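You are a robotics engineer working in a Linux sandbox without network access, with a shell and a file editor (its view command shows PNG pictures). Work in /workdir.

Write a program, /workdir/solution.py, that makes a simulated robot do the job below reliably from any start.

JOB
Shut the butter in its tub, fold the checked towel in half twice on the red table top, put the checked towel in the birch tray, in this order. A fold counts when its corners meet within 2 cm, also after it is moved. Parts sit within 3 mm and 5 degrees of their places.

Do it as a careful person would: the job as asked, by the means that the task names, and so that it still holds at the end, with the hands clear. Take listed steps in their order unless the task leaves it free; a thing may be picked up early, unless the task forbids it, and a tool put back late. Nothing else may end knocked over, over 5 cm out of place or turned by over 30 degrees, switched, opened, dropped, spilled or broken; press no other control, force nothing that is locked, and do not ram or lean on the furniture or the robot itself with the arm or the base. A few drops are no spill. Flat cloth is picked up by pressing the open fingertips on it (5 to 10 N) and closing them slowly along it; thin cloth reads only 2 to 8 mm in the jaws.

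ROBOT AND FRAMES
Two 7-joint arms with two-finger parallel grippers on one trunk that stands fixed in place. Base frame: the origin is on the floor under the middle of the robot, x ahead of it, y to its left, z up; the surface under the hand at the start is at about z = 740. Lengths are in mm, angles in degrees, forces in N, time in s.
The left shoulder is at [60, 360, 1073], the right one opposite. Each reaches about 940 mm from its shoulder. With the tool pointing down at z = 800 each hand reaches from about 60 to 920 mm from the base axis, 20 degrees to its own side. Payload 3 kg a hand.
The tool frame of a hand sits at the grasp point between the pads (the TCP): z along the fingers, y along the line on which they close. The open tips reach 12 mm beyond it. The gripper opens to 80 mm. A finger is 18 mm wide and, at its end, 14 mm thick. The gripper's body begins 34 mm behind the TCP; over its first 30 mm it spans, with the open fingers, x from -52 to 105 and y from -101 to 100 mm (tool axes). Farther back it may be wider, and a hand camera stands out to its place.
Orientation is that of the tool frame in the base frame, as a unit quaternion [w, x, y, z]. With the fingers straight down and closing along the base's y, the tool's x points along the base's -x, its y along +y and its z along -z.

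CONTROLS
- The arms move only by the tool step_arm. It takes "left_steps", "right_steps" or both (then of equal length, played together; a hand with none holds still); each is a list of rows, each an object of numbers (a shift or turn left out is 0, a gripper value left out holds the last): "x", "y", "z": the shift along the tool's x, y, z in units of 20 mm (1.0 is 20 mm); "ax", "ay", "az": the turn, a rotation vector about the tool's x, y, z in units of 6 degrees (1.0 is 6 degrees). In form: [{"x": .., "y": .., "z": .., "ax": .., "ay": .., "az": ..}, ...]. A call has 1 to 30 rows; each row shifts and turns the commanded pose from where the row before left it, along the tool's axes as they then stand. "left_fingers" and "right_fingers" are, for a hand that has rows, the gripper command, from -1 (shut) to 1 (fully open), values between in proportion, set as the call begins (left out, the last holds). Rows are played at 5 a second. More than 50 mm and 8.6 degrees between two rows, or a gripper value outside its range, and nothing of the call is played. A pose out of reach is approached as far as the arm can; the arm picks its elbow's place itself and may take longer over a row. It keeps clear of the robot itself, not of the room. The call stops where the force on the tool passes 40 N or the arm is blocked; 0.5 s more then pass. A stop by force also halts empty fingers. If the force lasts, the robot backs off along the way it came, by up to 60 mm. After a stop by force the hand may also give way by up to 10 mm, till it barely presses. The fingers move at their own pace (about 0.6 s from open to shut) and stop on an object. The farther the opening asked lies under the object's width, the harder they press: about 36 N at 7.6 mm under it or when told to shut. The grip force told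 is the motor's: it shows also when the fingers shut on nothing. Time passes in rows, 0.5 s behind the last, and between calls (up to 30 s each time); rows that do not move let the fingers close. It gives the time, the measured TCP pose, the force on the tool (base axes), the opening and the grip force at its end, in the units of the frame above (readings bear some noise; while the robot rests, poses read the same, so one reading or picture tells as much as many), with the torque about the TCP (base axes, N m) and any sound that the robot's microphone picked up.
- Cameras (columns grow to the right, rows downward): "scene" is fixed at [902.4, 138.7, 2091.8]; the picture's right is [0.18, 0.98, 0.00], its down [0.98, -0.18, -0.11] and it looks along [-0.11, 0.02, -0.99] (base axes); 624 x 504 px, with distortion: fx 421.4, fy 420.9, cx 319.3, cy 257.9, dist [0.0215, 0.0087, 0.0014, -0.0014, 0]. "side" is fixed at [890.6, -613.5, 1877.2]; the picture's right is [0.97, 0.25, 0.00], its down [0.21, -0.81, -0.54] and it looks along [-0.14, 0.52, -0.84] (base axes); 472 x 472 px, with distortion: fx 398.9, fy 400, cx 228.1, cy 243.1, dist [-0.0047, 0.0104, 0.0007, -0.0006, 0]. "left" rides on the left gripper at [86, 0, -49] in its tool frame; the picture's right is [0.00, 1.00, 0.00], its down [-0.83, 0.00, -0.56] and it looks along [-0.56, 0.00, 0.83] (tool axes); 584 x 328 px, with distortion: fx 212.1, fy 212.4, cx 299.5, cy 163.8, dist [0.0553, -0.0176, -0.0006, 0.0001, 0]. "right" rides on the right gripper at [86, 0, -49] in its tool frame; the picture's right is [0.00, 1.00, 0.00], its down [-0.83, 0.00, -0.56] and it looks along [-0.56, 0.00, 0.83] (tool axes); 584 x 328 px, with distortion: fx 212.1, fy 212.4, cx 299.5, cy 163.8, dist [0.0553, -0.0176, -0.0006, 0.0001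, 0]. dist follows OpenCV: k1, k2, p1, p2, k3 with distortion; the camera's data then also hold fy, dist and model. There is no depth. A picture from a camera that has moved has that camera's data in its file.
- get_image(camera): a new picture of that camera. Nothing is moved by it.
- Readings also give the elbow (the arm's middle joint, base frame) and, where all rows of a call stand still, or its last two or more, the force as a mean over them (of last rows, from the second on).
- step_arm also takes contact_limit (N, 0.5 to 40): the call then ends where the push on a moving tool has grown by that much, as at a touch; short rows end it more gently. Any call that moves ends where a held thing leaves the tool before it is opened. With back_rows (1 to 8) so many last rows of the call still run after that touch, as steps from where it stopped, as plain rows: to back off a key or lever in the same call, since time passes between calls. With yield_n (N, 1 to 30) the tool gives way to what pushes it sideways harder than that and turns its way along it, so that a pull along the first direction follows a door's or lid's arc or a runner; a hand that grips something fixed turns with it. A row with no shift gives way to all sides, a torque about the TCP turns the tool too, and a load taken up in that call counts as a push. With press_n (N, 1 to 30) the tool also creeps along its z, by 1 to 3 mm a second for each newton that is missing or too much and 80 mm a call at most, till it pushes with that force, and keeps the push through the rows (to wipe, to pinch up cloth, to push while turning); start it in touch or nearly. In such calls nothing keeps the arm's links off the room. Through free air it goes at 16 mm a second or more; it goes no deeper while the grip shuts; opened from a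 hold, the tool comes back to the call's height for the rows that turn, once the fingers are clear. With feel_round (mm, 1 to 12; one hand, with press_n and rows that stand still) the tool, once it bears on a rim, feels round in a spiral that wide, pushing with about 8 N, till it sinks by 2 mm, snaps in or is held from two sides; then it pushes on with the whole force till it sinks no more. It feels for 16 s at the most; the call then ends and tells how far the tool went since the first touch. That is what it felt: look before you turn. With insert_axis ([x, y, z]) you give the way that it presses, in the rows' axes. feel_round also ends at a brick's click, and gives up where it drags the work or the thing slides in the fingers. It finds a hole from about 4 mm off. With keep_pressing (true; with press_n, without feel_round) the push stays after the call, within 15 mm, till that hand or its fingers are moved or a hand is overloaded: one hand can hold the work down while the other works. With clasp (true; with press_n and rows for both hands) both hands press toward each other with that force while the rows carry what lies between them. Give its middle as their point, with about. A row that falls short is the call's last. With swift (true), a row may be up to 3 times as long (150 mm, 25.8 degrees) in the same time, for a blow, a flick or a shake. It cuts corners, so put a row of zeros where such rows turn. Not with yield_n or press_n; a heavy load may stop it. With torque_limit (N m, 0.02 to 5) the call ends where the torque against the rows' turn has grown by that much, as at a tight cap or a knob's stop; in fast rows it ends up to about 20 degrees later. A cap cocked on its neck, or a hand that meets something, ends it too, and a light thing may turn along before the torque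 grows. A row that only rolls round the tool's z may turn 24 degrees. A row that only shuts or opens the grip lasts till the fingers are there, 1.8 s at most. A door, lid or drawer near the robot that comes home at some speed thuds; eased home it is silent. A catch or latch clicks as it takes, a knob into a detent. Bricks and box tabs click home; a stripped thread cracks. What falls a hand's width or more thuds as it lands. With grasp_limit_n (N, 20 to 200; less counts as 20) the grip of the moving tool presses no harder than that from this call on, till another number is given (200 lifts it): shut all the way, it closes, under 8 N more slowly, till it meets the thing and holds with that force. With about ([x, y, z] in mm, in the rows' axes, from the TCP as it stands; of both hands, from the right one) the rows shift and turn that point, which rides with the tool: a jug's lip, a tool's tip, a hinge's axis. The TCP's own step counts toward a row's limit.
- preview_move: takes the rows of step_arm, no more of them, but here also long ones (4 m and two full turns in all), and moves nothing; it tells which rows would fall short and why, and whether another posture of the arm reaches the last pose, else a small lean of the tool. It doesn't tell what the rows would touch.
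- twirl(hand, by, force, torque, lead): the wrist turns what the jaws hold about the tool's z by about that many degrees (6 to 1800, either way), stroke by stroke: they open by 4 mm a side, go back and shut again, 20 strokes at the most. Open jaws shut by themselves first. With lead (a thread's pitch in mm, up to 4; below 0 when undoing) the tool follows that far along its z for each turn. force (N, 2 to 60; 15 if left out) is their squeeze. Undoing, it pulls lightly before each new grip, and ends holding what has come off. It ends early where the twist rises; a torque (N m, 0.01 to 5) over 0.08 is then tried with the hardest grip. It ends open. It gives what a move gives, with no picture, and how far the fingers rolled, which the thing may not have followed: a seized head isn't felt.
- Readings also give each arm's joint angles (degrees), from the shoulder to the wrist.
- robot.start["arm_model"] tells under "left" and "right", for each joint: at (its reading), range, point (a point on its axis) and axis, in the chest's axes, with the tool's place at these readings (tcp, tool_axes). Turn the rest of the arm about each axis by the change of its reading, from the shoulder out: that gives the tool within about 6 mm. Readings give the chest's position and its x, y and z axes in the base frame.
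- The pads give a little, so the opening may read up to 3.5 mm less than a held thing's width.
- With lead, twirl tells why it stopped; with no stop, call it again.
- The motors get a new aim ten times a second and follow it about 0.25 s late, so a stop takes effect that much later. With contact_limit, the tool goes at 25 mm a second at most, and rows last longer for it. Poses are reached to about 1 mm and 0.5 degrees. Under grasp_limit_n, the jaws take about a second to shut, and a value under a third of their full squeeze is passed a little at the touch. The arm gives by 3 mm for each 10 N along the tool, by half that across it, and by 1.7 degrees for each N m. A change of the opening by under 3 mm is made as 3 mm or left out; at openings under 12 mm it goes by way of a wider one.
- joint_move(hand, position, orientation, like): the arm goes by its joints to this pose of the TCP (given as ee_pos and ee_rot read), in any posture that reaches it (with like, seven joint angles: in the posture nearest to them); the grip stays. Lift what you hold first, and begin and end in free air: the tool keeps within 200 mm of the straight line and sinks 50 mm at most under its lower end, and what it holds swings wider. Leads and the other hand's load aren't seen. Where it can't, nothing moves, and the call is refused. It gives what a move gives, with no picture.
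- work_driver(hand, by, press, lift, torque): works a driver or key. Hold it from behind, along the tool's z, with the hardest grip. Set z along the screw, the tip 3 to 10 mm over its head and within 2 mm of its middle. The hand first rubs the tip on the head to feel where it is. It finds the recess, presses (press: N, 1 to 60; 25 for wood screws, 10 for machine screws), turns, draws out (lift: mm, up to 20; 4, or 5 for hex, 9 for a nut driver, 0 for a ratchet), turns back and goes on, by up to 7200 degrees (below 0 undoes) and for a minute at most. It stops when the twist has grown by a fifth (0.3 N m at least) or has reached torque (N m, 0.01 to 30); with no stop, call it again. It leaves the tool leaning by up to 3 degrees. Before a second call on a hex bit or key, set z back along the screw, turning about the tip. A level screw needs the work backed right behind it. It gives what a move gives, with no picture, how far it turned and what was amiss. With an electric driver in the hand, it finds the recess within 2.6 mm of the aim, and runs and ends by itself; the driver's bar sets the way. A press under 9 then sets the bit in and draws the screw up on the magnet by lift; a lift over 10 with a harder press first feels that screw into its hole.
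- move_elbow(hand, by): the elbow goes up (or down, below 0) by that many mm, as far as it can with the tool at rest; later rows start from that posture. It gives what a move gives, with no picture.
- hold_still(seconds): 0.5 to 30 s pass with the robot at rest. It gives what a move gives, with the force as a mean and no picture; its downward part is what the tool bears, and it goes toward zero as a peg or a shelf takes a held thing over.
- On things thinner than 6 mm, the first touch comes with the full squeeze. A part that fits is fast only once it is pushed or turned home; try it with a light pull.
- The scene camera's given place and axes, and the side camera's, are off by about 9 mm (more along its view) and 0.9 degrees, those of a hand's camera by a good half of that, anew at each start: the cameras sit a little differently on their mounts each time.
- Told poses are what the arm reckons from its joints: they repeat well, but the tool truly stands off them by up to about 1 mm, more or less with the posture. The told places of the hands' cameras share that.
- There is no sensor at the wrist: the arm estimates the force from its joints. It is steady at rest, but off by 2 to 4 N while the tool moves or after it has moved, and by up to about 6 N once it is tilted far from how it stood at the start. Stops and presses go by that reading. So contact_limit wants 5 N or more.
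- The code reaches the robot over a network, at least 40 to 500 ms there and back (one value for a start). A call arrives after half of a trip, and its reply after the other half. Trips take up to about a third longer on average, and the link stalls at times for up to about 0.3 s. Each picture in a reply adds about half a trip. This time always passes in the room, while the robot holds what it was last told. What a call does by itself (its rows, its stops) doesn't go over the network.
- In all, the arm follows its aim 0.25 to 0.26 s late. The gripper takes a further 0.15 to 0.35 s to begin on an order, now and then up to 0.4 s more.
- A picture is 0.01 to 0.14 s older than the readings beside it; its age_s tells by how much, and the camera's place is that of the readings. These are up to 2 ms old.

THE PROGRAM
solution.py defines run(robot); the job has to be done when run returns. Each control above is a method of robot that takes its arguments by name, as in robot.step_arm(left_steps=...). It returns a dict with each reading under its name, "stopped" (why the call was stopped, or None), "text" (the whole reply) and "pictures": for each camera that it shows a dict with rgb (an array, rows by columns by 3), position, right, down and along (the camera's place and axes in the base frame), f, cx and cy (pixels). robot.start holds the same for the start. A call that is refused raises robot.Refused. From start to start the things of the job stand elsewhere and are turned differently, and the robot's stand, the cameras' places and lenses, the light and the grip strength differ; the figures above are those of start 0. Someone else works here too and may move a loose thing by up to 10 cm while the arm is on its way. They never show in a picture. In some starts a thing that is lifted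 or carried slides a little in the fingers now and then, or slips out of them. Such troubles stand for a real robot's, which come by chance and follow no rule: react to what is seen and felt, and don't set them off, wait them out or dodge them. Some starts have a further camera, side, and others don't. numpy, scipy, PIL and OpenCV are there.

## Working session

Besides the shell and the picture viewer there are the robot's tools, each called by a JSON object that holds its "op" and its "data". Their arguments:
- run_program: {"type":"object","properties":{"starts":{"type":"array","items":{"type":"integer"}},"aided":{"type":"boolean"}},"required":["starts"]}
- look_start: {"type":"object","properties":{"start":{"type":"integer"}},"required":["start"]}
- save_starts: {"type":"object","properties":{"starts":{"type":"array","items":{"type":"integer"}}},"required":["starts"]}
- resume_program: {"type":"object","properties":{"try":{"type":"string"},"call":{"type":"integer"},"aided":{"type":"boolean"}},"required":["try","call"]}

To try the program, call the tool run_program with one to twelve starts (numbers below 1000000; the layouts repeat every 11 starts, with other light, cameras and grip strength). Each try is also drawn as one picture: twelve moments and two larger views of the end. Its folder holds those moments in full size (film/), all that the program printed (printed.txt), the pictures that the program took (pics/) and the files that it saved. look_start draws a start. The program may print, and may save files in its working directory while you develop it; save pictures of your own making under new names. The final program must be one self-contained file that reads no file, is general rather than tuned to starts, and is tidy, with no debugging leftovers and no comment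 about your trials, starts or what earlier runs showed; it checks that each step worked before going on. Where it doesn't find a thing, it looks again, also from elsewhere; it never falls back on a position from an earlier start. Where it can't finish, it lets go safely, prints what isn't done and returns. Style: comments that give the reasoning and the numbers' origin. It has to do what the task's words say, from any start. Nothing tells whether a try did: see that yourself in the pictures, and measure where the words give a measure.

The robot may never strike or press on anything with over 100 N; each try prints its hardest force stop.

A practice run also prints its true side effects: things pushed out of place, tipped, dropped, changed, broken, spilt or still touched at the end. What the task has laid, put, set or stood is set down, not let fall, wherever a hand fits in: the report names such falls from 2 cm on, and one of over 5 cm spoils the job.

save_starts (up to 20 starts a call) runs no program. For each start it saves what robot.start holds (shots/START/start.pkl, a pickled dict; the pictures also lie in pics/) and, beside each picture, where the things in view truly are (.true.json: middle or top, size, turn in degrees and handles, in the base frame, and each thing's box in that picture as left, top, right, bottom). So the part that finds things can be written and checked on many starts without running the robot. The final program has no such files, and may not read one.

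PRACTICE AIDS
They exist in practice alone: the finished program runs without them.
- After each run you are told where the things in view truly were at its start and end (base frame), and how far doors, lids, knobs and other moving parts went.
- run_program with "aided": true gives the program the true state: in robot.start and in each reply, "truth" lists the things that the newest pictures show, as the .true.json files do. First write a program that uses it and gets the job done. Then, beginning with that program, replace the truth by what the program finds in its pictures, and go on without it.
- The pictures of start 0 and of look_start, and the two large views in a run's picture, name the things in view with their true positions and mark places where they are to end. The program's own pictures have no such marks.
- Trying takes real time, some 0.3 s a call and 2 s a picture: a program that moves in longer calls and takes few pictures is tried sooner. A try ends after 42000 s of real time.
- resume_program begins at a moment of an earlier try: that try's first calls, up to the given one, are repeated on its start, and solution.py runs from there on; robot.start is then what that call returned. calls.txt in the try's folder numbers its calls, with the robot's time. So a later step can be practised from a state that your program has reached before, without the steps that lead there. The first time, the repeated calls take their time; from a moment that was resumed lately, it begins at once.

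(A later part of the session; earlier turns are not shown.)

View /workdir/dev/sc0.png

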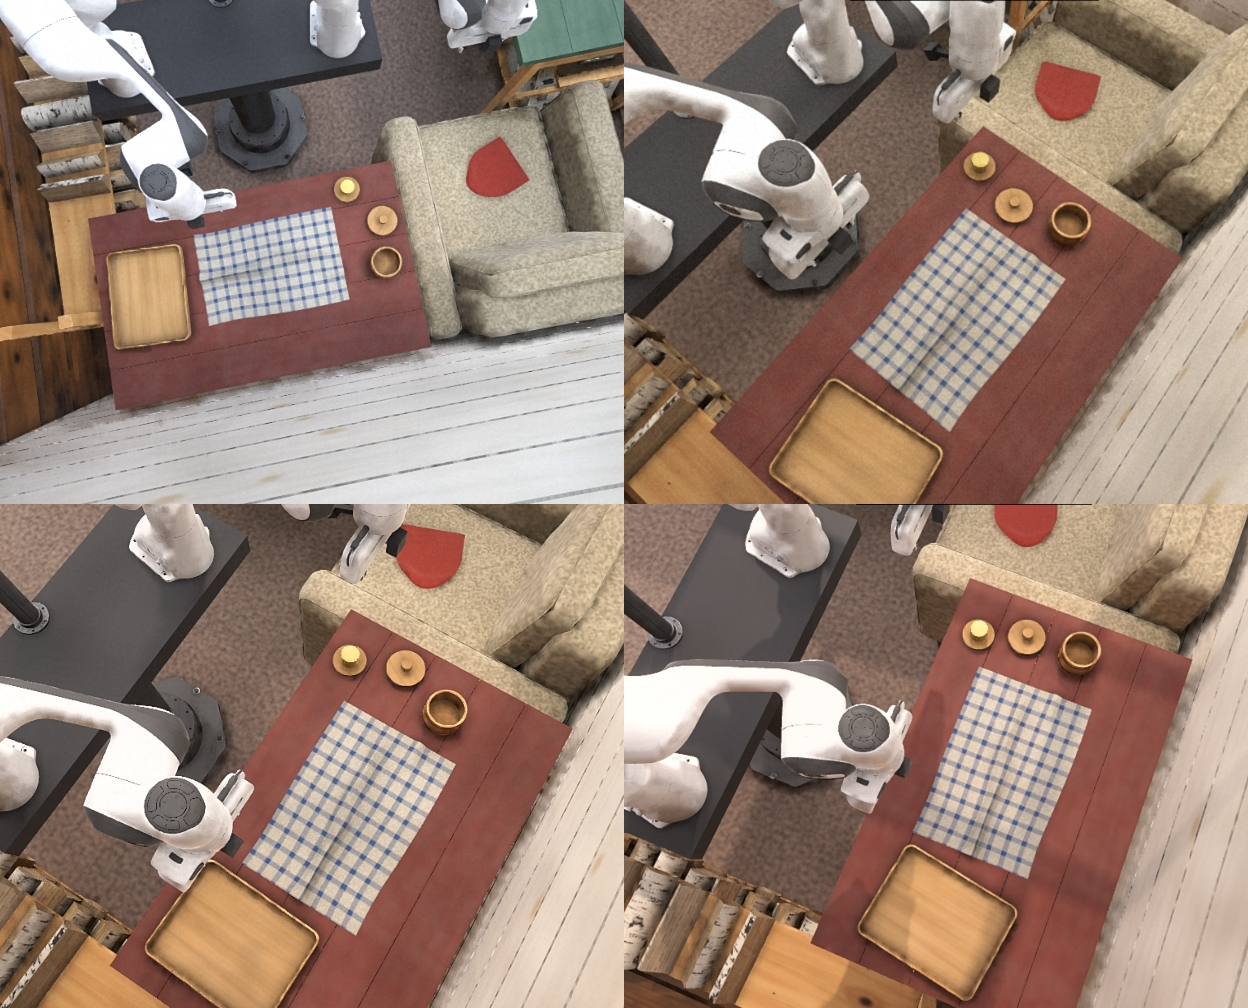

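View /workdir/dev/sc4.png

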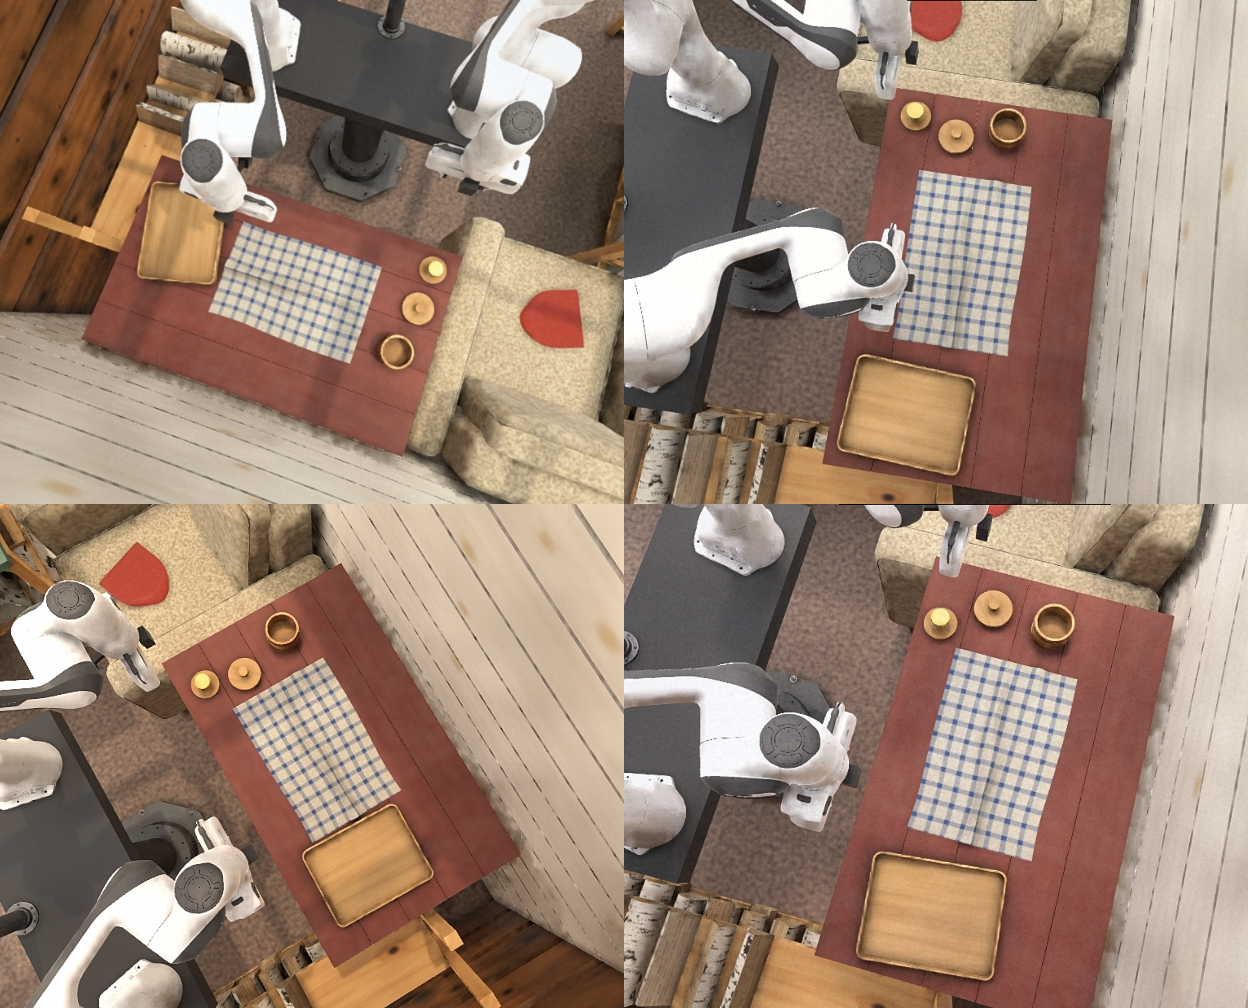

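View /workdir/dev/sc8.png

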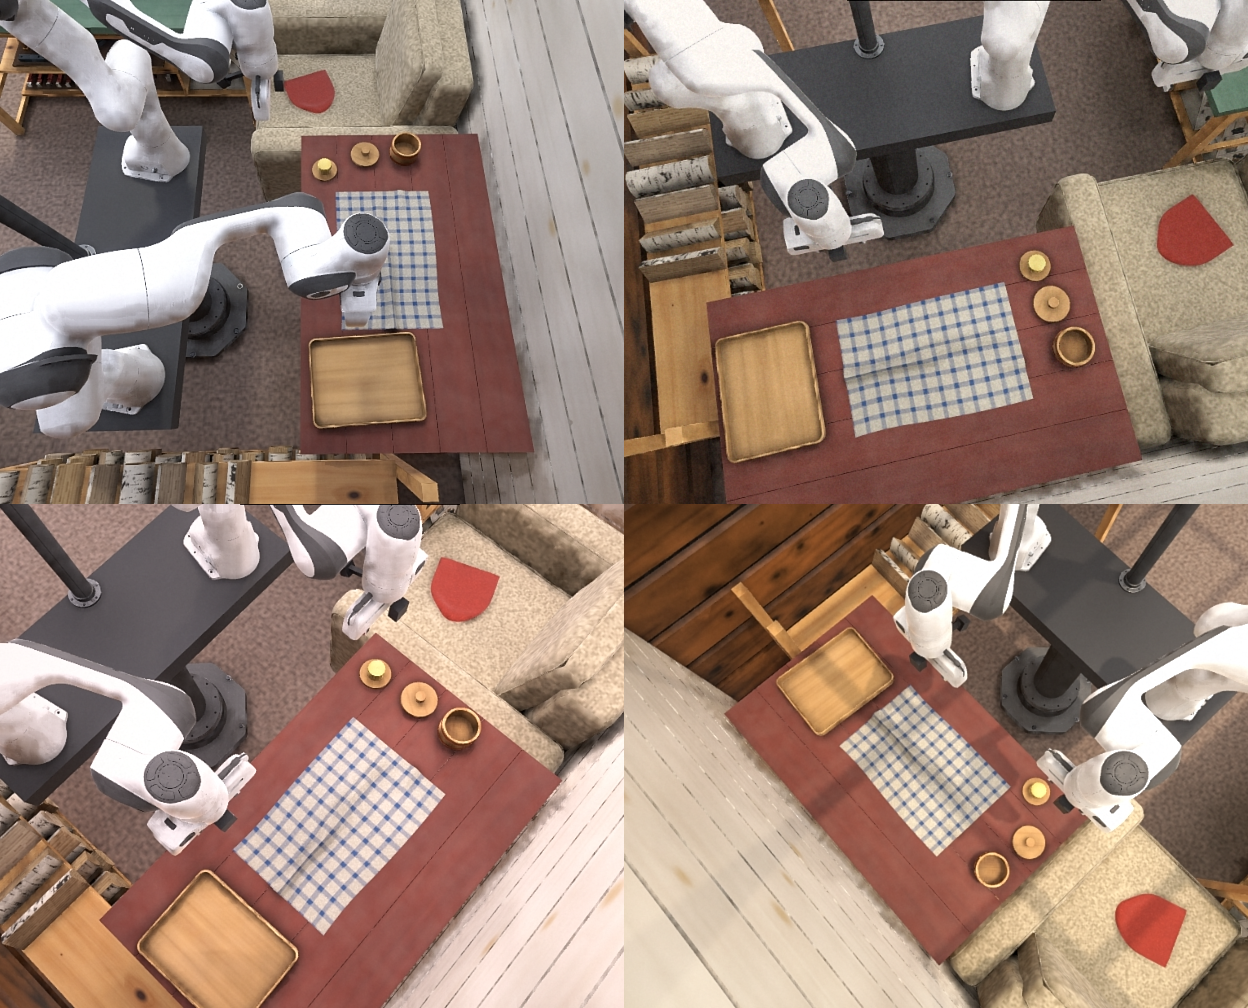

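```bash
cd /workdir; cat > dev/lib0.py <<'EOF'
import time, pickle
import numpy as np, cv2
from scipy.spatial.transform import Rotation as Rot

def down(yaw=0., lean=0., roll=0.):
    base = np.diag([-1., 1., -1.])
    return Rot.from_euler('z', yaw, degrees=True).as_matrix() @ Rot.from_euler('y', -lean, degrees=True).as_matrix() @ Rot.from_euler('x', roll, degrees=True).as_matrix() @ base

class Rig:
    def __init__(s, robot):
        s.robot = robot; s.last = robot.start; s.n = 0; s.log=[]
    def pose(s, h):
        q = s.last[h + '_ee_rot']
        return np.array(s.last[h + '_ee_pos'], float), Rot.from_quat([q[1], q[2], q[3], q[0]]).as_matrix()
    def call(s, name, **kw):
        t=time.time()
        r = getattr(s.robot, name)(**kw)
        s.dt=time.time()-t
        if 'left_ee_pos' in r: s.last = r
        return r
    def rows(s, h, poses):
        p, R = s.pose(h); out = []
        for q, S in poses:
            d = R.T @ (q - p) / 20; w = np.degrees(Rot.from_matrix(R.T @ S).as_rotvec()) / 6
            out.append(dict(zip(('x', 'y', 'z', 'ax', 'ay', 'az'), map(float, [*d, *w]))))
            p, R = q, S
        return out
    def go(s, step=40., turn=8., fingers=None, hold=0, **kw):
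        ways = {h: kw.pop(h) for h in ('left', 'right') if h in kw}
        ways = {h: (w if isinstance(w, list) else [w]) for h, w in ways.items()}
        cur = {h: s.pose(h) for h in ways}; paths = {h: [] for h in ways}
        for k in range(len(next(iter(ways.values())))):
            n = 1; tg={}
            for h in ways:
                w = ways[h][k]
                q, S = w if isinstance(w, tuple) else (w, cur[h][1])
                tg[h] = (np.array(q, float), S)
                n = max(n, int(np.ceil(np.linalg.norm(tg[h][0] - cur[h][0]) / step)), int(np.ceil(np.degrees(Rot.from_matrix(cur[h][1].T @ S).magnitude()) / turn)))
            for h in ways:
                (p, R), (q, S) = cur[h], tg[h]; w = Rot.from_matrix(R.T @ S).as_rotvec()
                paths[h] += [(p + (q - p) * i / n, R @ Rot.from_rotvec(w * i / n).as_matrix()) for i in range(1, n + 1)]
                cur[h] = tg[h]
        for h in ways: paths[h] += [paths[h][-1]]*hold
        rows = {h: s.rows(h, paths[h]) for h in ways}
        N = len(next(iter(rows.values())))
        for i in range(0, N, 30):
            a = {h + '_steps': rows[h][i:i + 30] for h in ways}
            if fingers is not None: a.update({h + '_fingers': fingers / 40 - 1 for h in ways})
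            r = s.call('step_arm', **a, **kw)
            if r['stopped']: print('STOP', r['stopped']); break
        for h in ways:
            p,R=s.pose(h)
            print(f"t={r['time_s']:.1f} dt={s.dt:.1f} {h} at {p} err {np.round(p-cur[h][0],1)} {np.degrees(Rot.from_matrix(R.T@cur[h][1]).magnitude()):.1f} F {r[h+'_ft_force']} w {r[h+'_grip_width']} g {r[h+'_gripper_force']} J {r[h+'_joint angles']} pics {list(r.get('pictures') or [])}")
        return r
    def grip(s, hands, w, n=3, **kw):
        a={}
        for h in hands: a[h+'_steps']=[{}]*n; a[h+'_fingers']=w/40-1
        r=s.call('step_arm', **a, **kw)
        for h in hands: print(f"t={r['time_s']:.1f} dt={s.dt:.1f} grip {h} {w} -> {r[h+'_grip_width']} g {r[h+'_gripper_force']} at {r[h+'_ee_pos']} F {r[h+'_ft_force']} {r['stopped']}")
        return r
    def snap(s, cam, tag=''):
        r = s.call('get_image', camera=cam)
        d={k:v for k,v in r.items()}
        d['reading']={k:v for k,v in s.last.items() if k not in('pictures','truth','arm_model')}
        pickle.dump(d, open(f'snap{s.n:03d}_{cam}{tag}.pkl', 'wb')); s.n += 1
        return r
def thing(r, name, key='centre'):
    for t in r.get('truth') or []:
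        if t['name']==name and key in t: return t
EOF
cat > dev/e1.py <<'EOF'
def run(robot):
    g=Rig(robot)
    print(type(robot.start.get('truth')), robot.start.get('truth'))
    T={t['name']:t for t in robot.start['truth']} if isinstance(robot.start['truth'],list) else None
    r=g.go(left=([600,300,1000],down(0)), right=([600,-250,1000],down(0)))
    print(r['text']); print(r.keys())
    r=g.snap('left'); print(r.keys(), r['text'], g.dt)
    g.snap('right'); g.snap('scene')
    for name in ('fluted butter pat','butter tub lid','butter tub'):
        c=np.array(T[name]['centre'])
        g.go(left=([c[0]-30,c[1],900],down(0))); g.snap('left')
        g.go(left=([c[0]-10,c[1],c[2]+70],down(0))); g.snap('left')
        g.go(left=([c[0]-30,c[1],900],down(0)))
    c=np.array(T['butter tub lid']['centre'])
    g.go(left=([c[0]-130,c[1],830],down(0,20))); g.snap('left')
    g.go(left=([c[0]-130,c[1],900],down(0,0)))
    for yaw in (-45,-90):
        g.go(left=([720,100,950],down(yaw))); g.snap('left')
    g.go(left=([720,250,950],down(0)))
    for yaw in (45,90):
        g.go(right=([720,-150,950],down(yaw))); g.snap('right')
    g.snap('scene');g.snap('side')
    r=g.call('preview_move',left_steps=g.rows('left',[(np.array([910,200,750.]),down(0,35))]))
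    print(r['text'])
    r=g.call('preview_move',left_steps=g.rows('left',[(np.array([910,200,750.]),down(0,0))]))
    print(r)
EOF
cat dev/lib0.py dev/e1.py > solution.py
```

```text
(no output)
```

{"op": "run_program", "data": {"starts": [1], "aided": true}}

```text
start 1: the program ran to its end; ended at 34 s after 35 calls; force stops 0; side effects: none; picture: runs/002_start1/film.png
truly, at the start (base frame, mm): butter tub middle [860.0, 335.0, 770.0], turned -53.0 degrees; fluted butter pat middle [580.0, 341.0, 766.0], turned -80.0 degrees; butter tub lid middle [719.0, 302.0, 759.0], turned -82.0 degrees; checked towel middle [780.0, -5.0, 742.0], its own corners [[631.0, -233.0, 741.0], [929.0, -232.0, 741.0], [933.0, 224.0, 741.0], [625.0, 224.0, 741.0]], 98% lying open; red table top top [820.0, -55.0, 740.0], turned -90.0 degrees; birch tray top [810.0, -401.0, 745.0], turned -84.0 degrees; round butter board middle [580.0, 341.0, 744.0], turned -80.0 degrees
truly, at the end (base frame, mm): butter tub middle [860.0, 335.0, 770.0], turned -53.0 degrees; fluted butter pat middle [580.0, 341.0, 766.0], turned -80.0 degrees; butter tub lid middle [719.0, 302.0, 759.0], turned -82.0 degrees; checked towel middle [780.0, -5.0, 742.0], its own corners [[631.0, -233.0, 741.0], [929.0, -232.0, 741.0], [933.0, 224.0, 741.0], [625.0, 224.0, 741.0]], 98% lying open; red table top top [820.0, -55.0, 740.0], turned -90.0 degrees; birch tray top [810.0, -401.0, 745.0], turned -84.0 degrees; round butter board middle [580.0, 341.0, 744.0], turned -80.0 degrees; birch tray middle [810.0, -401.0, 754.0], turned -84.0 degrees
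ft at [588.1 301.8 900. ] err [-0.9 -0.2  0. ] 0.4 F [0.4, -2.3, -1.2] w 79.9 g 0.2 J [6.3, 12.1, 0.0, 130.9, -0.2, 37.1, 6.8] pics []
t=22.3 dt=8.2 left at [720.7 101.  951.4] err [0.7 1.  1.4] 0.1 F [0.6, -2.4, -2.4] w 79.9 g 0.1 J [13.3, 35.6, 10.3, 85.4, -6.8, 59.6, -19.9] pics []
t=24.5 dt=6.1 left at [719.  100.3 950.4] err [-1.   0.3  0.4] 0.3 F [-0.3, -2.1, -2.1] w 79.9 g 0.0 J [7.3, 36.2, 17.9, 86.1, -12.0, 59.3, -61.9] pics []
t=27.9 dt=9.2 left at [720.7 250.  951.2] err [0.7 0.  1.2] 0.3 F [0.2, -1.6, -0.2] w 79.9 g 0.1 J [8.5, 28.1, 1.1, 97.2, -0.6, 55.0, 9.9] pics []
t=30.5 dt=5.2 right at [ 720.1 -150.4  950.8] err [ 0.1 -0.4  0.8] 0.3 F [1.2, -0.1, 1.3] w 79.9 g 0.1 J [13.9, 32.0, 4.4, 91.1, -2.6, 56.8, -26.0] pics []
t=33.3 dt=6.6 right at [ 719.9 -149.   949.3] err [-0.1  1.  -0.7] 0.3 F [0.6, 0.0, 0.3] w 79.9 g 0.0 J [8.0, 32.8, 11.9, 90.7, -7.9, 57.6, -67.7] pics []
every row is in reach
{'stopped': None, 'text': 'left hand would fall short: row 1 (row 1: the arm is stretched; short by 85.0 mm and 0.0 degrees; no clear posture reaches the last pose from here)', 'left hand would fall short': 'row 1 (row 1: the arm is stretched; short by 85.0 mm and 0.0 degrees; no clear posture reaches the last pose from here)', 'truth': [{'name': 'butter tub', 'centre': [860.0, 335.0, 770.0], 'size': [94.0, 94.0, 60.0], 'yaw': -53.0, 'tilt': 0, 'foot_top_z': [740.0, 800.0]}, {'name': 'fluted butter pat', 'centre': [580.0, 341.0, 766.0], 'size': [45.0, 45.0, 36.0], 'yaw': -80.0, 'tilt': 0, 'foot_top_z': [748.0, 784.0]}, {'name': 'butter tub lid', 'centre': [719.0, 302.0, 759.0], 'size': [96.0, 96.0, 38.0], 'yaw': -82.0, 'tilt': 0, 'foot_top_z': [740.0, 778.0]}, {'name': 'checked towel', 'centre': [780.0, -5.0, 742.0], 'corners': [[933.0, 224.0, 741.0], [625.0, 224.0, 741.0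], [631.0, -233.0, 741.0], [929.0, -232.0, 741.0]], 'top_z': 758.0, 'own_corners': [[631.0, -233.0, 741.0], [929.0, -232.0, 741.0], [933.0, 224.0, 741.0], [625.0, 224.0, 741.0]], 'lies_open': 0.98}, {'name': 'red table top', 'top': [820.0, -55.0, 740.0], 'size': [1000.0, 610.0], 'yaw': -90.0}, {'name': 'birch tray', 'top': [810.0, -401.0, 745.0], 'size': [222.0, 292.0], 'yaw': -84.0}, {'name': 'round butter board', 'centre': [580.0, 341.0, 744.0], 'size': [84.0, 84.0, 8.0], 'yaw': -80.0, 'tilt': 0, 'foot_top_z': [740.0, 748.0]}, {'name': 'birch tray', 'centre': [810.0, -401.0, 754.0], 'size': [235.0, 305.0, 28.0], 'yaw': -84.0, 'tilt': 0, 'foot_top_z': [740.0, 768.0]}], 'pictures': {}}
```

```bash
cd /workdir; ls -R runs/002_start1 | head -80; cat runs/002_start1/printed.txt | cut -c1-400; cat runs/002_start1/calls.txt | cut -c1-200 | head
```

```text
runs/002_start1:
calls.txt
film
film.png
pics
printed.txt
snap000_left.pkl
snap001_right.pkl
snap002_scene.pkl
snap003_left.pkl
snap004_left.pkl
snap005_left.pkl
snap006_left.pkl
snap007_left.pkl
snap008_left.pkl
snap009_left.pkl
snap010_left.pkl
snap011_left.pkl
snap012_right.pkl
snap013_right.pkl
snap014_scene.pkl
snap015_side.pkl
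solution.py

runs/002_start1/film:
00_0s.png
01_2s.png
02_2s.png
03_8s.png
04_14s.png
05_19s.png
06_19s.png
07_25s.png
08_30s.png
09_34s.png
10_34s.png
11_34s.png

runs/002_start1/pics:
000_left.json
000_left.png
000_right.json
000_right.png
000_scene.json
000_scene.png
000_side.json
000_side.png
002_left.json
002_left.png
003_right.json
003_right.png
004_scene.json
004_scene.png
006_left.json
006_left.png
008_left.json
008_left.png
012_left.json
012_left.png
014_left.json
014_left.png
017_left.json
017_left.png
020_left.json
020_left.png
023_left.json
023_left.png
027_left.json
027_left.png
030_left.json
030_left.png
034_right.json
034_right.png
036_right.json
036_right.png
037_scene.json
037_scene.png
038_side.json
038_side.png
<class 'list'> [{'name': 'butter tub', 'centre': [860.0, 335.0, 770.0], 'size': [94.0, 94.0, 60.0], 'yaw': -53.0, 'tilt': 0, 'foot_top_z': [740.0, 800.0]}, {'name': 'fluted butter pat', 'centre': [580.0, 341.0, 766.0], 'size': [45.0, 45.0, 36.0], 'yaw': -80.0, 'tilt': 0, 'foot_top_z': [748.0, 784.0]}, {'name': 'butter tub lid', 'centre': [719.0, 302.0, 759.0], 'size': [96.0, 96.0, 38.0], 'yaw': -8
t=1.6 dt=3.6 left at [ 600.   300.1 1000.2] err [0.  0.1 0.2] 0.0 F [0.3, -3.3, 0.4] w 79.9 g 0.0 J [4.3, 4.0, 2.0, 124.7, -0.2, 51.4, 6.4] pics []
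t=1.6 dt=3.6 right at [ 599.7 -250.6 1000.8] err [-0.3 -0.6  0.8] 0.1 F [1.2, 0.6, 2.0] w 79.9 g 0.2 J [14.3, 5.1, -2.9, 123.1, 0.5, 51.8, 11.1] pics []
time_s: 1.6
left_ee_pos: [600.0, 300.1, 1000.2]
left_ee_rot: [0.0, 0.0, 1.0, 0.0]
left_ft_force: [0.3, -3.3, 0.4]
left_torque: [0.41, -0.08, 0.07]
left_grip_width: 79.9
left_gripper_force: 0.0
left_joint angles: [4.3, 4.0, 2.0, 124.7, -0.2, 51.4, 6.4]
left_elbow: [164.1, 349.0, 1383.3]
right_ee_pos: [599.7, -250.6, 1000.8]
right_ee_rot: [0.0, 0.0, 1.0, 0.001]
right_ft_force: [1.2, 0.6, 2.0]
right_torque: [-0.17, -0.02, -0.09]
right_grip_width: 79.9
right_gripper_force: 0.2
right_joint angles: [14.3, 5.1, -2.9, 123.1, 0.5, 51.8, 11.1]
right_elbow: [168.1, -336.9, 1379.8]
left joints allow a turn about the tool's z of: [210.0, -110.0]
right joints allow a turn about the tool's z of: [100.0, -220.0]
chest position: [-0.3, 0.1, 1073.0]
chest axes: [[1.0, 0.0, 0.0003], [0.0, 1.0, -0.0001], [-0.0003, 0.0001, 1.0]]
dict_keys(['stopped', 'text', 'time_s', 'left_ee_pos', 'left_ee_rot', 'left_ft_force', 'left_torque', 'left_grip_width', 'left_gripper_force', 'left_joint angles', 'left_elbow', 'right_ee_pos', 'right_ee_rot', 'right_ft_force', 'right_torque', 'right_grip_width', 'right_gripper_force', 'right_joint angles', 'right_elbow', "left joints allow a turn about the tool's z of", "right joints allow a turn
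dict_keys(['stopped', 'text', 'taken', 'truth', 'pictures']) taken 1.1745326519012451
t=3.6 dt=2.7 left at [549.1 340.5 900.4] err [-0.9 -0.5  0.4] 0.2 F [1.1, -1.4, -0.5] w 79.9 g 0.1 J [2.1, 6.3, 0.2, 139.4, 0.1, 34.1, 2.2] pics []
t=4.9 dt=2.9 left at [570.1 341.3 835.8] err [ 0.1  0.3 -0.2] 0.0 F [1.2, -1.1, 0.0] w 79.9 g 0.0 J [2.0, 18.0, 0.1, 135.2, -0.1, 26.9, 2.1] pics []
t=6.3 dt=2.8 left at [550.2 340.8 900.2] err [ 0.2 -0.2  0.2] 0.1 F [1.0, -1.5, -1.7] w 79.9 g 0.0 J [2.0, 6.5, 0.2, 139.2, 0.0, 34.2, 2.3] pics []
t=7.7 dt=2.9 left at [689.4 301.9 899.3] err [ 0.4 -0.1 -0.7] 0.6 F [1.3, -2.3, -0.8] w 79.9 g 0.1 J [4.3, 26.6, 1.1, 108.1, -0.7, 45.9, 5.7] pics []
t=9.1 dt=2.4 left at [710.  302.  828.1] err [ 1.   0.  -0.9] 0.3 F [0.3, -0.8, -1.4] w 79.9 g 0.0 J [4.2, 36.6, 1.0, 103.6, -0.8, 39.6, 5.6] pics []
t=10.6 dt=2.7 left at [687.8 302.  901.1] err [-1.2  0.   1.1] 0.4 F [0.4, -1.5, -1.1] w 79.9 g 0.0 J [4.2, 25.9, 1.1, 109.2, -0.6, 44.6, 5.7] pics []
t=12.2 dt=3.7 left at [830.1 334.9 898.6] err [ 0.1 -0.1 -1.4] 0.5 F [-0.4, -2.2, -1.4] w 79.9 g 0.0 J [1.8, 52.9, 0.3, 62.8, -0.6, 64.6, 2.1] pics []
t=13.6 dt=2.6 left at [850.5 335.5 840.5] err [0.5 0.5 0.5] 0.2 F [-0.4, -3.4, -1.5] w 79.9 g 0.0 J [1.5, 64.0, 0.5, 51.3, -0.4, 64.6, 1.8] pics []
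t=15.1 dt=2.8 left at [829.1 334.8 899.4] err [-0.9 -0.2 -0.6] 0.2 F [0.0, -2.5, -0.1] w 79.9 g 0.1 J [1.6, 52.1, 0.5, 64.2, -0.4, 63.7, 1.9] pics []
t=17.9 dt=5.8 left at [590.6 300.6 829.7] err [ 1.6 -1.4 -0.3] 0.1 F [0.7, -1.6, -0.9] w 79.9 g 0.0 J [13.6, 21.3, -7.6, 142.0, -6.4, -2.9, 13.5] pics []
t=19.4 dt=2.6 left at [588.1 301.8 900. ] err [-0.9 -0.2  0. ] 0.4 F [0.4, -2.3, -1.2] w 79.9 g 0.2 J [6.3, 12.1, 0.0, 130.9, -0.2, 37.1, 6.8] pics []
t=22.3 dt=8.2 left at [720.7 101.  951.4] err [0.7 1.  1.4] 0.1 F [0.6, -2.4, -2.4] w 79.9 g 0.1 J [13.3, 35.6, 10.3, 85.4, -6.8, 59.6, -19.9] pics []
t=24.5 dt=6.1 left at [719.  100.3 950.4] err [-1.   0.3  0.4] 0.3 F [-0.3, -2.1, -2.1] w 79.9 g 0.0 J [7.3, 36.2, 17.9, 86.1, -12.0, 59.3, -61.9] pics []
t=27.9 dt=9.2 left at [720.7 250.  951.2] err [0.7 0.  1.2] 0.3 F [0.2, -1.6, -0.2] w 79.9 g 0.1 J [8.5, 28.1, 1.1, 97.2, -0.6, 55.0, 9.9] pics []
t=30.5 dt=5.2 right at [ 720.1 -150.4  950.8] err [ 0.1 -0.4  0.8] 0.3 F [1.2, -0.1, 1.3] w 79.9 g 0.1 J [13.9, 32.0, 4.4, 91.1, -2.6, 56.8, -26.0] pics []
t=33.3 dt=6.6 right at [ 719.9 -149.   949.3] err [-0.1  1.  -0.7] 0.3 F [0.6, 0.0, 0.3] w 79.9 g 0.0 J [8.0, 32.8, 11.9, 90.7, -7.9, 57.6, -67.7] pics []
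every row is in reach
{'stopped': None, 'text': 'left hand would fall short: row 1 (row 1: the arm is stretched; short by 85.0 mm and 0.0 degrees; no clear posture reaches the last pose from here)', 'left hand would fall short': 'row 1 (row 1: the arm is stretched; short by 85.0 mm and 0.0 degrees; no clear posture reaches the last pose from here)', 'truth': [{'name': 'butter tub', 'centre': [860.0, 335.0, 770.0], 'siz
1 1.6 s step_arm
2 1.8 s get_image
3 2.0 s get_image
4 2.2 s get_image
5 3.6 s step_arm
6 3.7 s get_image
7 4.9 s step_arm
8 5.0 s get_image
9 6.3 s step_arm
10 7.7 s step_arm
```

```bash
cd /workdir; cat > dev/mont.py <<'EOF'
import sys,cv2,numpy as np
# mont.py out cols scale files...
out,cols,sc=sys.argv[1],int(sys.argv[2]),float(sys.argv[3])
ims=[cv2.imread(f) for f in sys.argv[4:]]
ims=[cv2.resize(i,None,fx=sc,fy=sc,interpolation=cv2.INTER_CUBIC if sc>1 else cv2.INTER_AREA) for i in ims]
for i,f in zip(ims,sys.argv[4:]): cv2.putText(i,f.split('/')[-1][:-4],(4,14),0,0.45,(0,255,0),1)
H=max(i.shape[0] for i in ims);W=max(i.shape[1] for i in ims)
ims=[cv2.copyMakeBorder(i,0,H-i.shape[0],0,W-i.shape[1],0) for i in ims]
while len(ims)%cols: ims.append(np.zeros_like(ims[0]))
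cv2.imwrite(out,np.vstack([np.hstack(ims[k:k+cols]) for k in range(0,len(ims),cols)]))
EOF
P=runs/002_start1/pics; python3 dev/mont.py dev/m.png 2 1.25 $P/0{06,08,12,14,17,20,23,27}_left.png
```

```text
(no output)
```

View /workdir/dev/m.png

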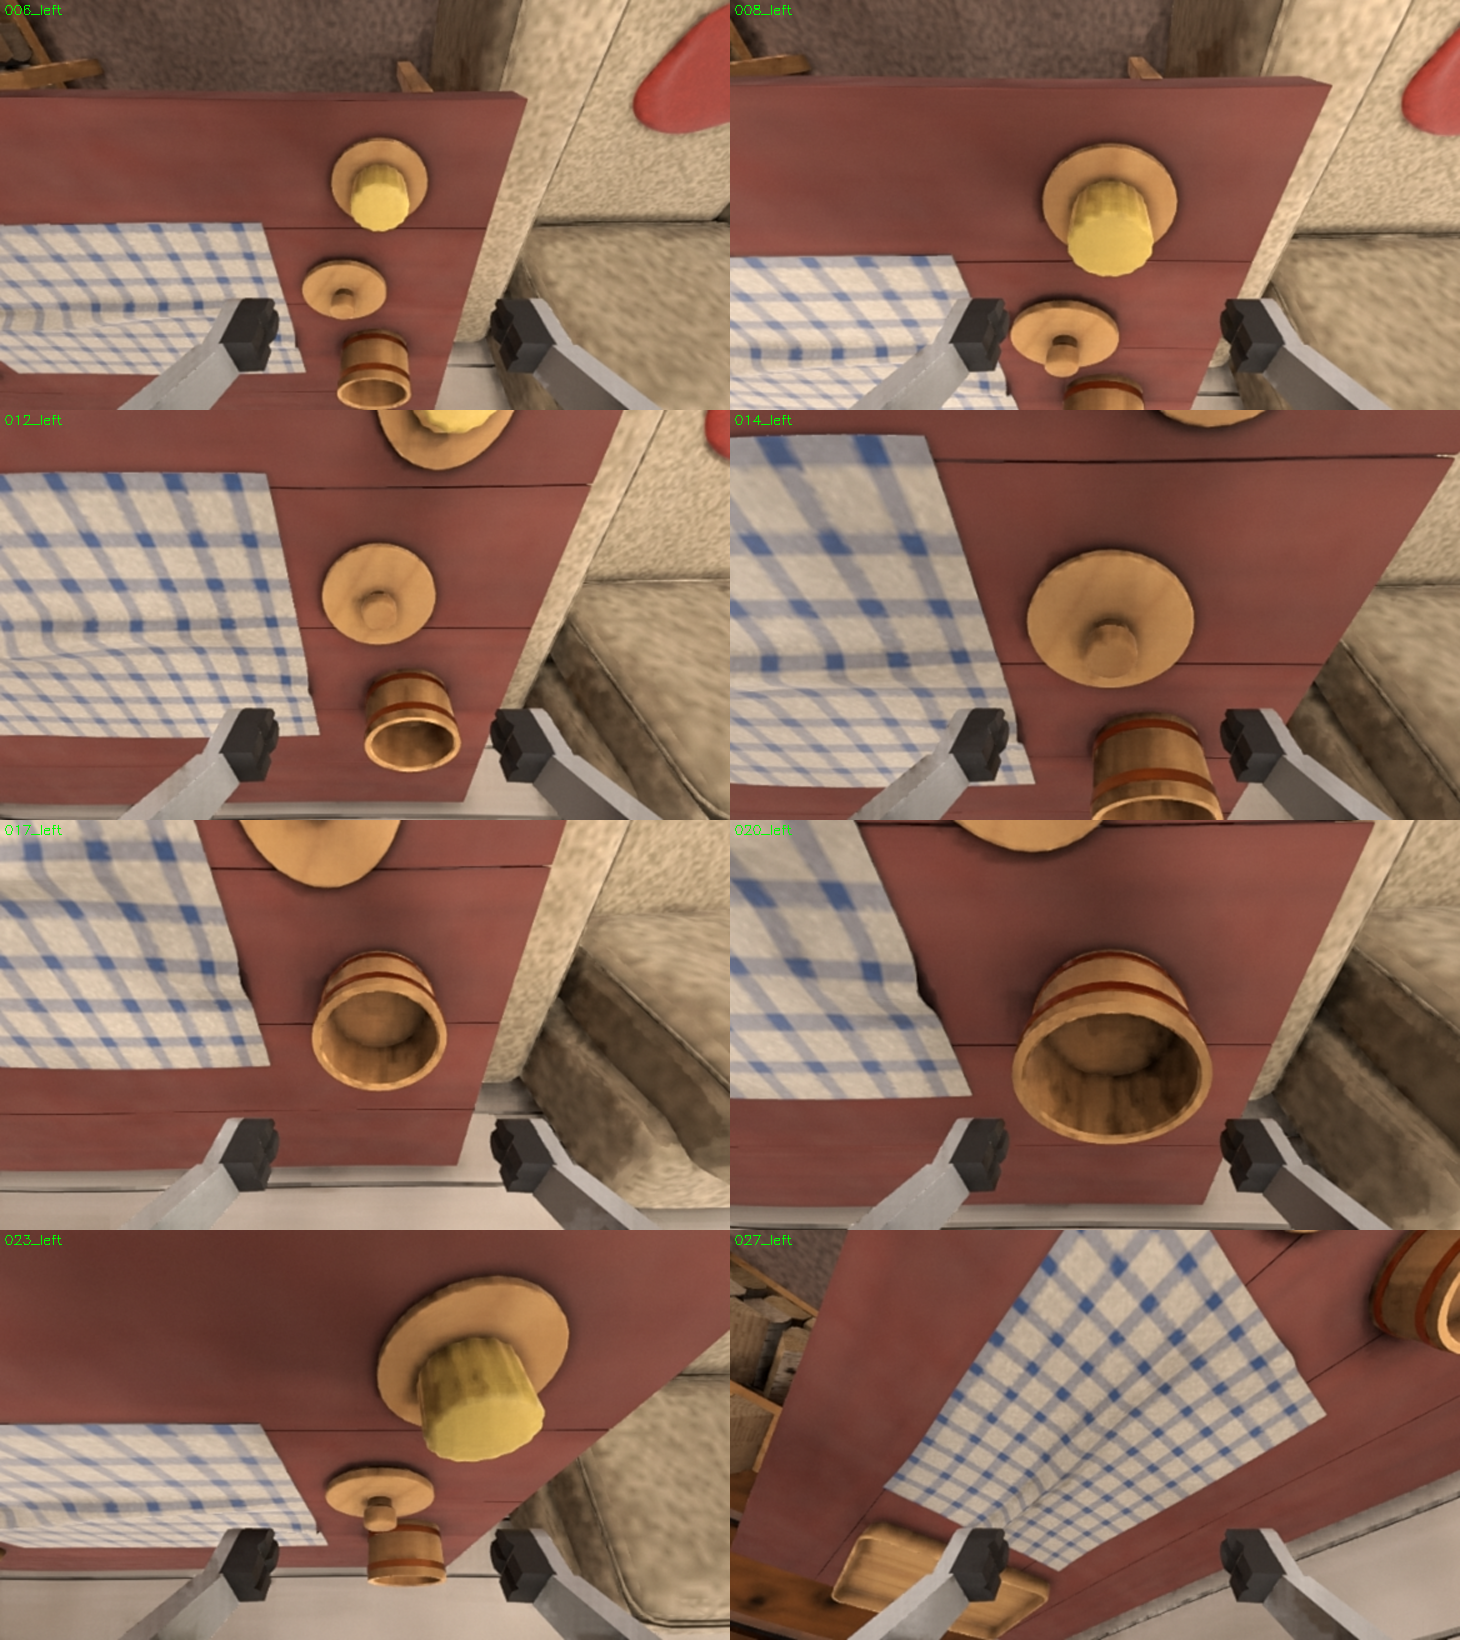

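```bash
cd /workdir; cat >> dev/lib0.py <<'EOF'
def tw(g, tag=''):
    t=thing(g.last,'checked towel')
    if t: print('TOWEL',tag,t['own_corners'],'top',t['top_z'],'open',t['lies_open'], {k:v for k,v in t.items() if k not in('own_corners','top_z','lies_open','name','corners','box')})
    return t
def pinch(g,hands,w,press=7,**kw):
    g.grip(hands,w,n=6,press_n=press)
    g.grip(hands,0,n=8,press_n=press,**kw)
EOF
cat > dev/e2.py <<'EOF'
def run(robot):
    g=Rig(robot)
    L=np.array([625+15,224-25,0.]); R=np.array([631+12,-233+18,0.]); Z=np.array([0,0,1.])
    g.go(left=(L+Z*850,down(0)), right=(R+Z*850,down(90)),fingers=40)
    g.go(left=(L+Z*757), right=(R+Z*757),step=25)
    g.snap('left');g.snap('right')
    pinch(g,['left','right'],40,grasp_limit_n=60)
    tw(g);g.snap('left');g.snap('right')
    g.go(left=(L+Z*800), right=(R+Z*800),step=10)
    tw(g);g.snap('left');g.snap('right')
    X=np.array([1.,0,0])
    g.go(left=(L+Z*810-150*X), right=(R+Z*810-150*X),step=15)
    g.snap('left');g.snap('right');g.snap('side');t=tw(g)
    far=(t['own_corners'][1][0]+t['own_corners'][2][0])/2
    xs=[(L[0]-150+60,860),(far-150,880),(far-70,830),(far-15,770),(far-10,762)]
    g.go(left=[np.array([x,L[1],z]) for x,z in xs],right=[np.array([x,R[1],z]) for x,z in xs],step=15)
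    tw(g);g.snap('left');g.snap('right');g.snap('side')
    g.grip(['left','right'],40,n=5)
    tw(g);g.snap('left');g.snap('right')
    g.go(left=[np.array([far-10,L[1],850])],right=[np.array([far-10,R[1],850])],step=15)
    tw(g);g.snap('left');g.snap('right');g.snap('side')
EOF
cat dev/lib0.py dev/e2.py > solution.py
```

```text
(no output)
```

{"op": "run_program", "data": {"starts": [10], "aided": true}}

```text
start 10: the program ran to its end; ended at 29 s after 26 calls; force stops 0; side effects: none; picture: runs/003_start10/film.png
truly, at the start (base frame, mm): butter tub middle [851.0, 370.0, 770.0], turned -109.0 degrees; fluted butter pat middle [590.0, 354.0, 766.0], turned -101.0 degrees; butter tub lid middle [724.0, 372.0, 759.0], turned -87.0 degrees; checked towel middle [780.0, -5.0, 742.0], its own corners [[631.0, -233.0, 741.0], [929.0, -232.0, 741.0], [933.0, 224.0, 741.0], [625.0, 224.0, 741.0]], 98% lying open; red table top top [820.0, -55.0, 740.0], turned -90.0 degrees; birch tray top [769.0, -416.0, 745.0], turned -88.0 degrees; round butter board middle [590.0, 354.0, 744.0], turned -101.0 degrees; birch tray middle [769.0, -416.0, 754.0], turned -88.0 degrees
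truly, at the end (base frame, mm): butter tub middle [851.0, 370.0, 770.0], turned -109.0 degrees; fluted butter pat middle [590.0, 354.0, 766.0], turned -101.0 degrees; butter tub lid middle [724.0, 372.0, 759.0], turned -87.0 degrees; checked towel middle [728.0, -63.0, 746.0], its own corners [[808.0, -232.0, 748.0], [741.0, -298.0, 741.0], [890.0, 110.0, 741.0], [648.0, 171.0, 746.0]], 57% lying open; red table top top [820.0, -55.0, 740.0], turned -90.0 degrees; birch tray top [769.0, -416.0, 745.0], turned -88.0 degrees; birch tray middle [769.0, -416.0, 754.0], turned -88.0 degrees; round butter board middle [590.0, 354.0, 744.0], turned -101.0 degrees
755.0] F [0.1, 1.1, 7.8] None
TOWEL  [[645.0, -232.0, 743.0], [890.0, -244.0, 741.0], [939.0, 211.0, 741.0], [627.0, 217.0, 741.0]] top 770.0 open 0.93 {'centre': [769.0, -8.0, 742.0]}
STOP stopped in row 3 (left hand): the held thing left the tool; the commanded pose is now the measured one
t=14.7 dt=8.8 left at [639.3 199.4 772.8] err [ -0.7   0.4 -27.2] 0.3 F [0.7, 3.6, -0.6] w 0.7 g 0.2 J [10.3, 37.0, 5.0, 114.3, -6.5, 28.9, 19.8] pics []
t=14.7 dt=8.8 right at [ 641.8 -216.2  772.7] err [ -1.2  -1.2 -27.3] 0.4 F [0.3, 0.6, -0.6] w 2.0 g 41.2 J [3.8, 37.2, 9.6, 114.5, -12.5, 29.2, -67.7] pics []
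TOWEL  [[642.0, -237.0, 758.0], [891.0, -244.0, 741.0], [937.0, 211.0, 741.0], [619.0, 210.0, 741.0]] top 774.0 open 0.92 {'centre': [769.0, -11.0, 743.0]}
t=17.6 dt=20.7 left at [488.9 198.4 809.6] err [-1.1 -0.6 -0.4] 0.0 F [3.7, 2.2, -1.6] w 0.7 g 0.0 J [13.3, 16.4, 6.3, 144.8, -6.1, 18.9, 25.0] pics []
t=17.6 dt=20.7 right at [ 493.  -215.9  810.1] err [ 0.  -0.9  0.1] 0.1 F [1.6, -0.5, -1.2] w 2.0 g 41.5 J [3.9, 16.5, 12.6, 145.0, -11.8, 19.2, -63.0] pics []
TOWEL  [[494.0, -236.0, 795.0], [741.0, -298.0, 741.0], [893.0, 106.0, 741.0], [590.0, 192.0, 741.0]] top 811.0 open 0.91 {'centre': [671.0, -59.0, 748.0]}
t=24.2 dt=39.3 left at [806.5 198.2 762.4] err [-0.5 -0.8  0.4] 0.0 F [1.1, 1.8, -2.0] w 0.7 g 0.0 J [9.8, 64.3, 3.9, 63.1, -4.6, 52.8, 14.1] pics []
t=24.2 dt=39.3 right at [ 806.5 -214.7  762.5] err [-0.5  0.3  0.5] 0.2 F [-1.3, -0.4, -1.2] w 2.0 g 41.0 J [4.7, 63.7, 9.8, 64.9, -11.5, 52.2, -74.0] pics []
TOWEL  [[807.0, -235.0, 748.0], [741.0, -298.0, 741.0], [890.0, 110.0, 741.0], [649.0, 170.0, 742.0]] top 774.0 open 0.57 {'centre': [729.0, -64.0, 746.0]}
t=26.5 dt=13.6 grip left 40 -> 39.8 g 0.1 at [806.6, 198.4, 762.4] F [1.0, 1.9, -1.9] None
t=26.5 dt=13.6 grip right 40 -> 40.0 g 0.1 at [806.3, -214.7, 761.3] F [-1.3, -0.7, -0.9] None
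TOWEL  [[814.0, -230.0, 742.0], [741.0, -298.0, 741.0], [890.0, 110.0, 741.0], [648.0, 171.0, 746.0]] top 773.0 open 0.57 {'centre': [728.0, -63.0, 746.0]}
t=28.6 dt=9.2 left at [807.2 199.  850.2] err [0.2 0.  0.2] 0.0 F [1.2, 1.2, -0.3] w 39.8 g 0.0 J [9.5, 54.9, 4.1, 66.7, -4.2, 58.5, 13.9] pics []
t=28.6 dt=9.2 right at [ 807.  -215.4  850.6] err [ 0.  -0.4  0.6] 0.0 F [-0.3, -0.3, -0.3] w 40.0 g 0.0 J [3.8, 54.5, 10.9, 68.2, -10.8, 58.1, -74.3] pics []
TOWEL  [[808.0, -232.0, 748.0], [741.0, -298.0, 741.0], [890.0, 110.0, 741.0], [648.0, 171.0, 746.0]] top 773.0 open 0.57 {'centre': [728.0, -63.0, 746.0]}
```

```bash
cd /workdir; head -20 runs/003_start10/printed.txt | cut -c1-250; P=runs/003_start10/pics; python3 dev/mont.py dev/m.png 2 1.0 $(ls $P/*_left.png $P/*_right.png | sort | tail -n +3)
```

```text
t=3.0 dt=4.9 left at [639.2 199.2 851.2] err [-0.8  0.2  1.2] 0.1 F [0.1, 1.6, -1.7] w 40.0 g 0.1 J [9.1, 27.4, 6.5, 116.1, -5.1, 36.9, 19.0] pics []
t=3.0 dt=4.9 right at [ 643.3 -214.5  850.3] err [0.3 0.5 0.3] 0.5 F [-0.6, 0.3, 1.1] w 40.0 g 0.0 J [2.1, 27.9, 12.0, 116.0, -9.2, 37.0, -70.4] pics []
t=4.4 dt=3.2 left at [640.5 199.  756.5] err [ 0.5  0.  -0.5] 0.1 F [1.1, 1.6, -1.3] w 40.0 g 0.0 J [10.3, 39.4, 4.8, 113.1, -6.7, 27.8, 20.0] pics []
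t=4.4 dt=3.2 right at [ 643.4 -215.8  757.3] err [ 0.4 -0.8  0.3] 0.4 F [0.2, 0.8, 0.2] w 40.0 g 0.1 J [4.0, 39.5, 9.3, 113.4, -12.5, 28.0, -68.0] pics []
t=6.4 dt=11.0 grip left 40 -> 40.0 g 0.0 at [641.2, 198.6, 754.0] F [0.2, 1.8, 6.6] None
t=6.4 dt=11.0 grip right 40 -> 39.9 g 0.1 at [643.2, -215.6, 753.2] F [-1.3, -1.6, 7.3] None
t=13.3 dt=40.7 grip left 0 -> 1.4 g 3.0 at [641.5, 198.4, 754.0] F [1.9, 0.9, 6.8] None
t=13.3 dt=40.7 grip right 0 -> 9.0 g 41.2 at [644.4, -214.8, 755.0] F [0.1, 1.1, 7.8] None
TOWEL  [[645.0, -232.0, 743.0], [890.0, -244.0, 741.0], [939.0, 211.0, 741.0], [627.0, 217.0, 741.0]] top 770.0 open 0.93 {'centre': [769.0, -8.0, 742.0]}
STOP stopped in row 3 (left hand): the held thing left the tool; the commanded pose is now the measured one
t=14.7 dt=8.8 left at [639.3 199.4 772.8] err [ -0.7   0.4 -27.2] 0.3 F [0.7, 3.6, -0.6] w 0.7 g 0.2 J [10.3, 37.0, 5.0, 114.3, -6.5, 28.9, 19.8] pics []
t=14.7 dt=8.8 right at [ 641.8 -216.2  772.7] err [ -1.2  -1.2 -27.3] 0.4 F [0.3, 0.6, -0.6] w 2.0 g 41.2 J [3.8, 37.2, 9.6, 114.5, -12.5, 29.2, -67.7] pics []
TOWEL  [[642.0, -237.0, 758.0], [891.0, -244.0, 741.0], [937.0, 211.0, 741.0], [619.0, 210.0, 741.0]] top 774.0 open 0.92 {'centre': [769.0, -11.0, 743.0]}
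t=17.6 dt=20.7 left at [488.9 198.4 809.6] err [-1.1 -0.6 -0.4] 0.0 F [3.7, 2.2, -1.6] w 0.7 g 0.0 J [13.3, 16.4, 6.3, 144.8, -6.1, 18.9, 25.0] pics []
t=17.6 dt=20.7 right at [ 493.  -215.9  810.1] err [ 0.  -0.9  0.1] 0.1 F [1.6, -0.5, -1.2] w 2.0 g 41.5 J [3.9, 16.5, 12.6, 145.0, -11.8, 19.2, -63.0] pics []
TOWEL  [[494.0, -236.0, 795.0], [741.0, -298.0, 741.0], [893.0, 106.0, 741.0], [590.0, 192.0, 741.0]] top 811.0 open 0.91 {'centre': [671.0, -59.0, 748.0]}
t=24.2 dt=39.3 left at [806.5 198.2 762.4] err [-0.5 -0.8  0.4] 0.0 F [1.1, 1.8, -2.0] w 0.7 g 0.0 J [9.8, 64.3, 3.9, 63.1, -4.6, 52.8, 14.1] pics []
t=24.2 dt=39.3 right at [ 806.5 -214.7  762.5] err [-0.5  0.3  0.5] 0.2 F [-1.3, -0.4, -1.2] w 2.0 g 41.0 J [4.7, 63.7, 9.8, 64.9, -11.5, 52.2, -74.0] pics []
TOWEL  [[807.0, -235.0, 748.0], [741.0, -298.0, 741.0], [890.0, 110.0, 741.0], [649.0, 170.0, 742.0]] top 774.0 open 0.57 {'centre': [729.0, -64.0, 746.0]}
t=26.5 dt=13.6 grip left 40 -> 39.8 g 0.1 at [806.6, 198.4, 762.4] F [1.0, 1.9, -1.9] None
```

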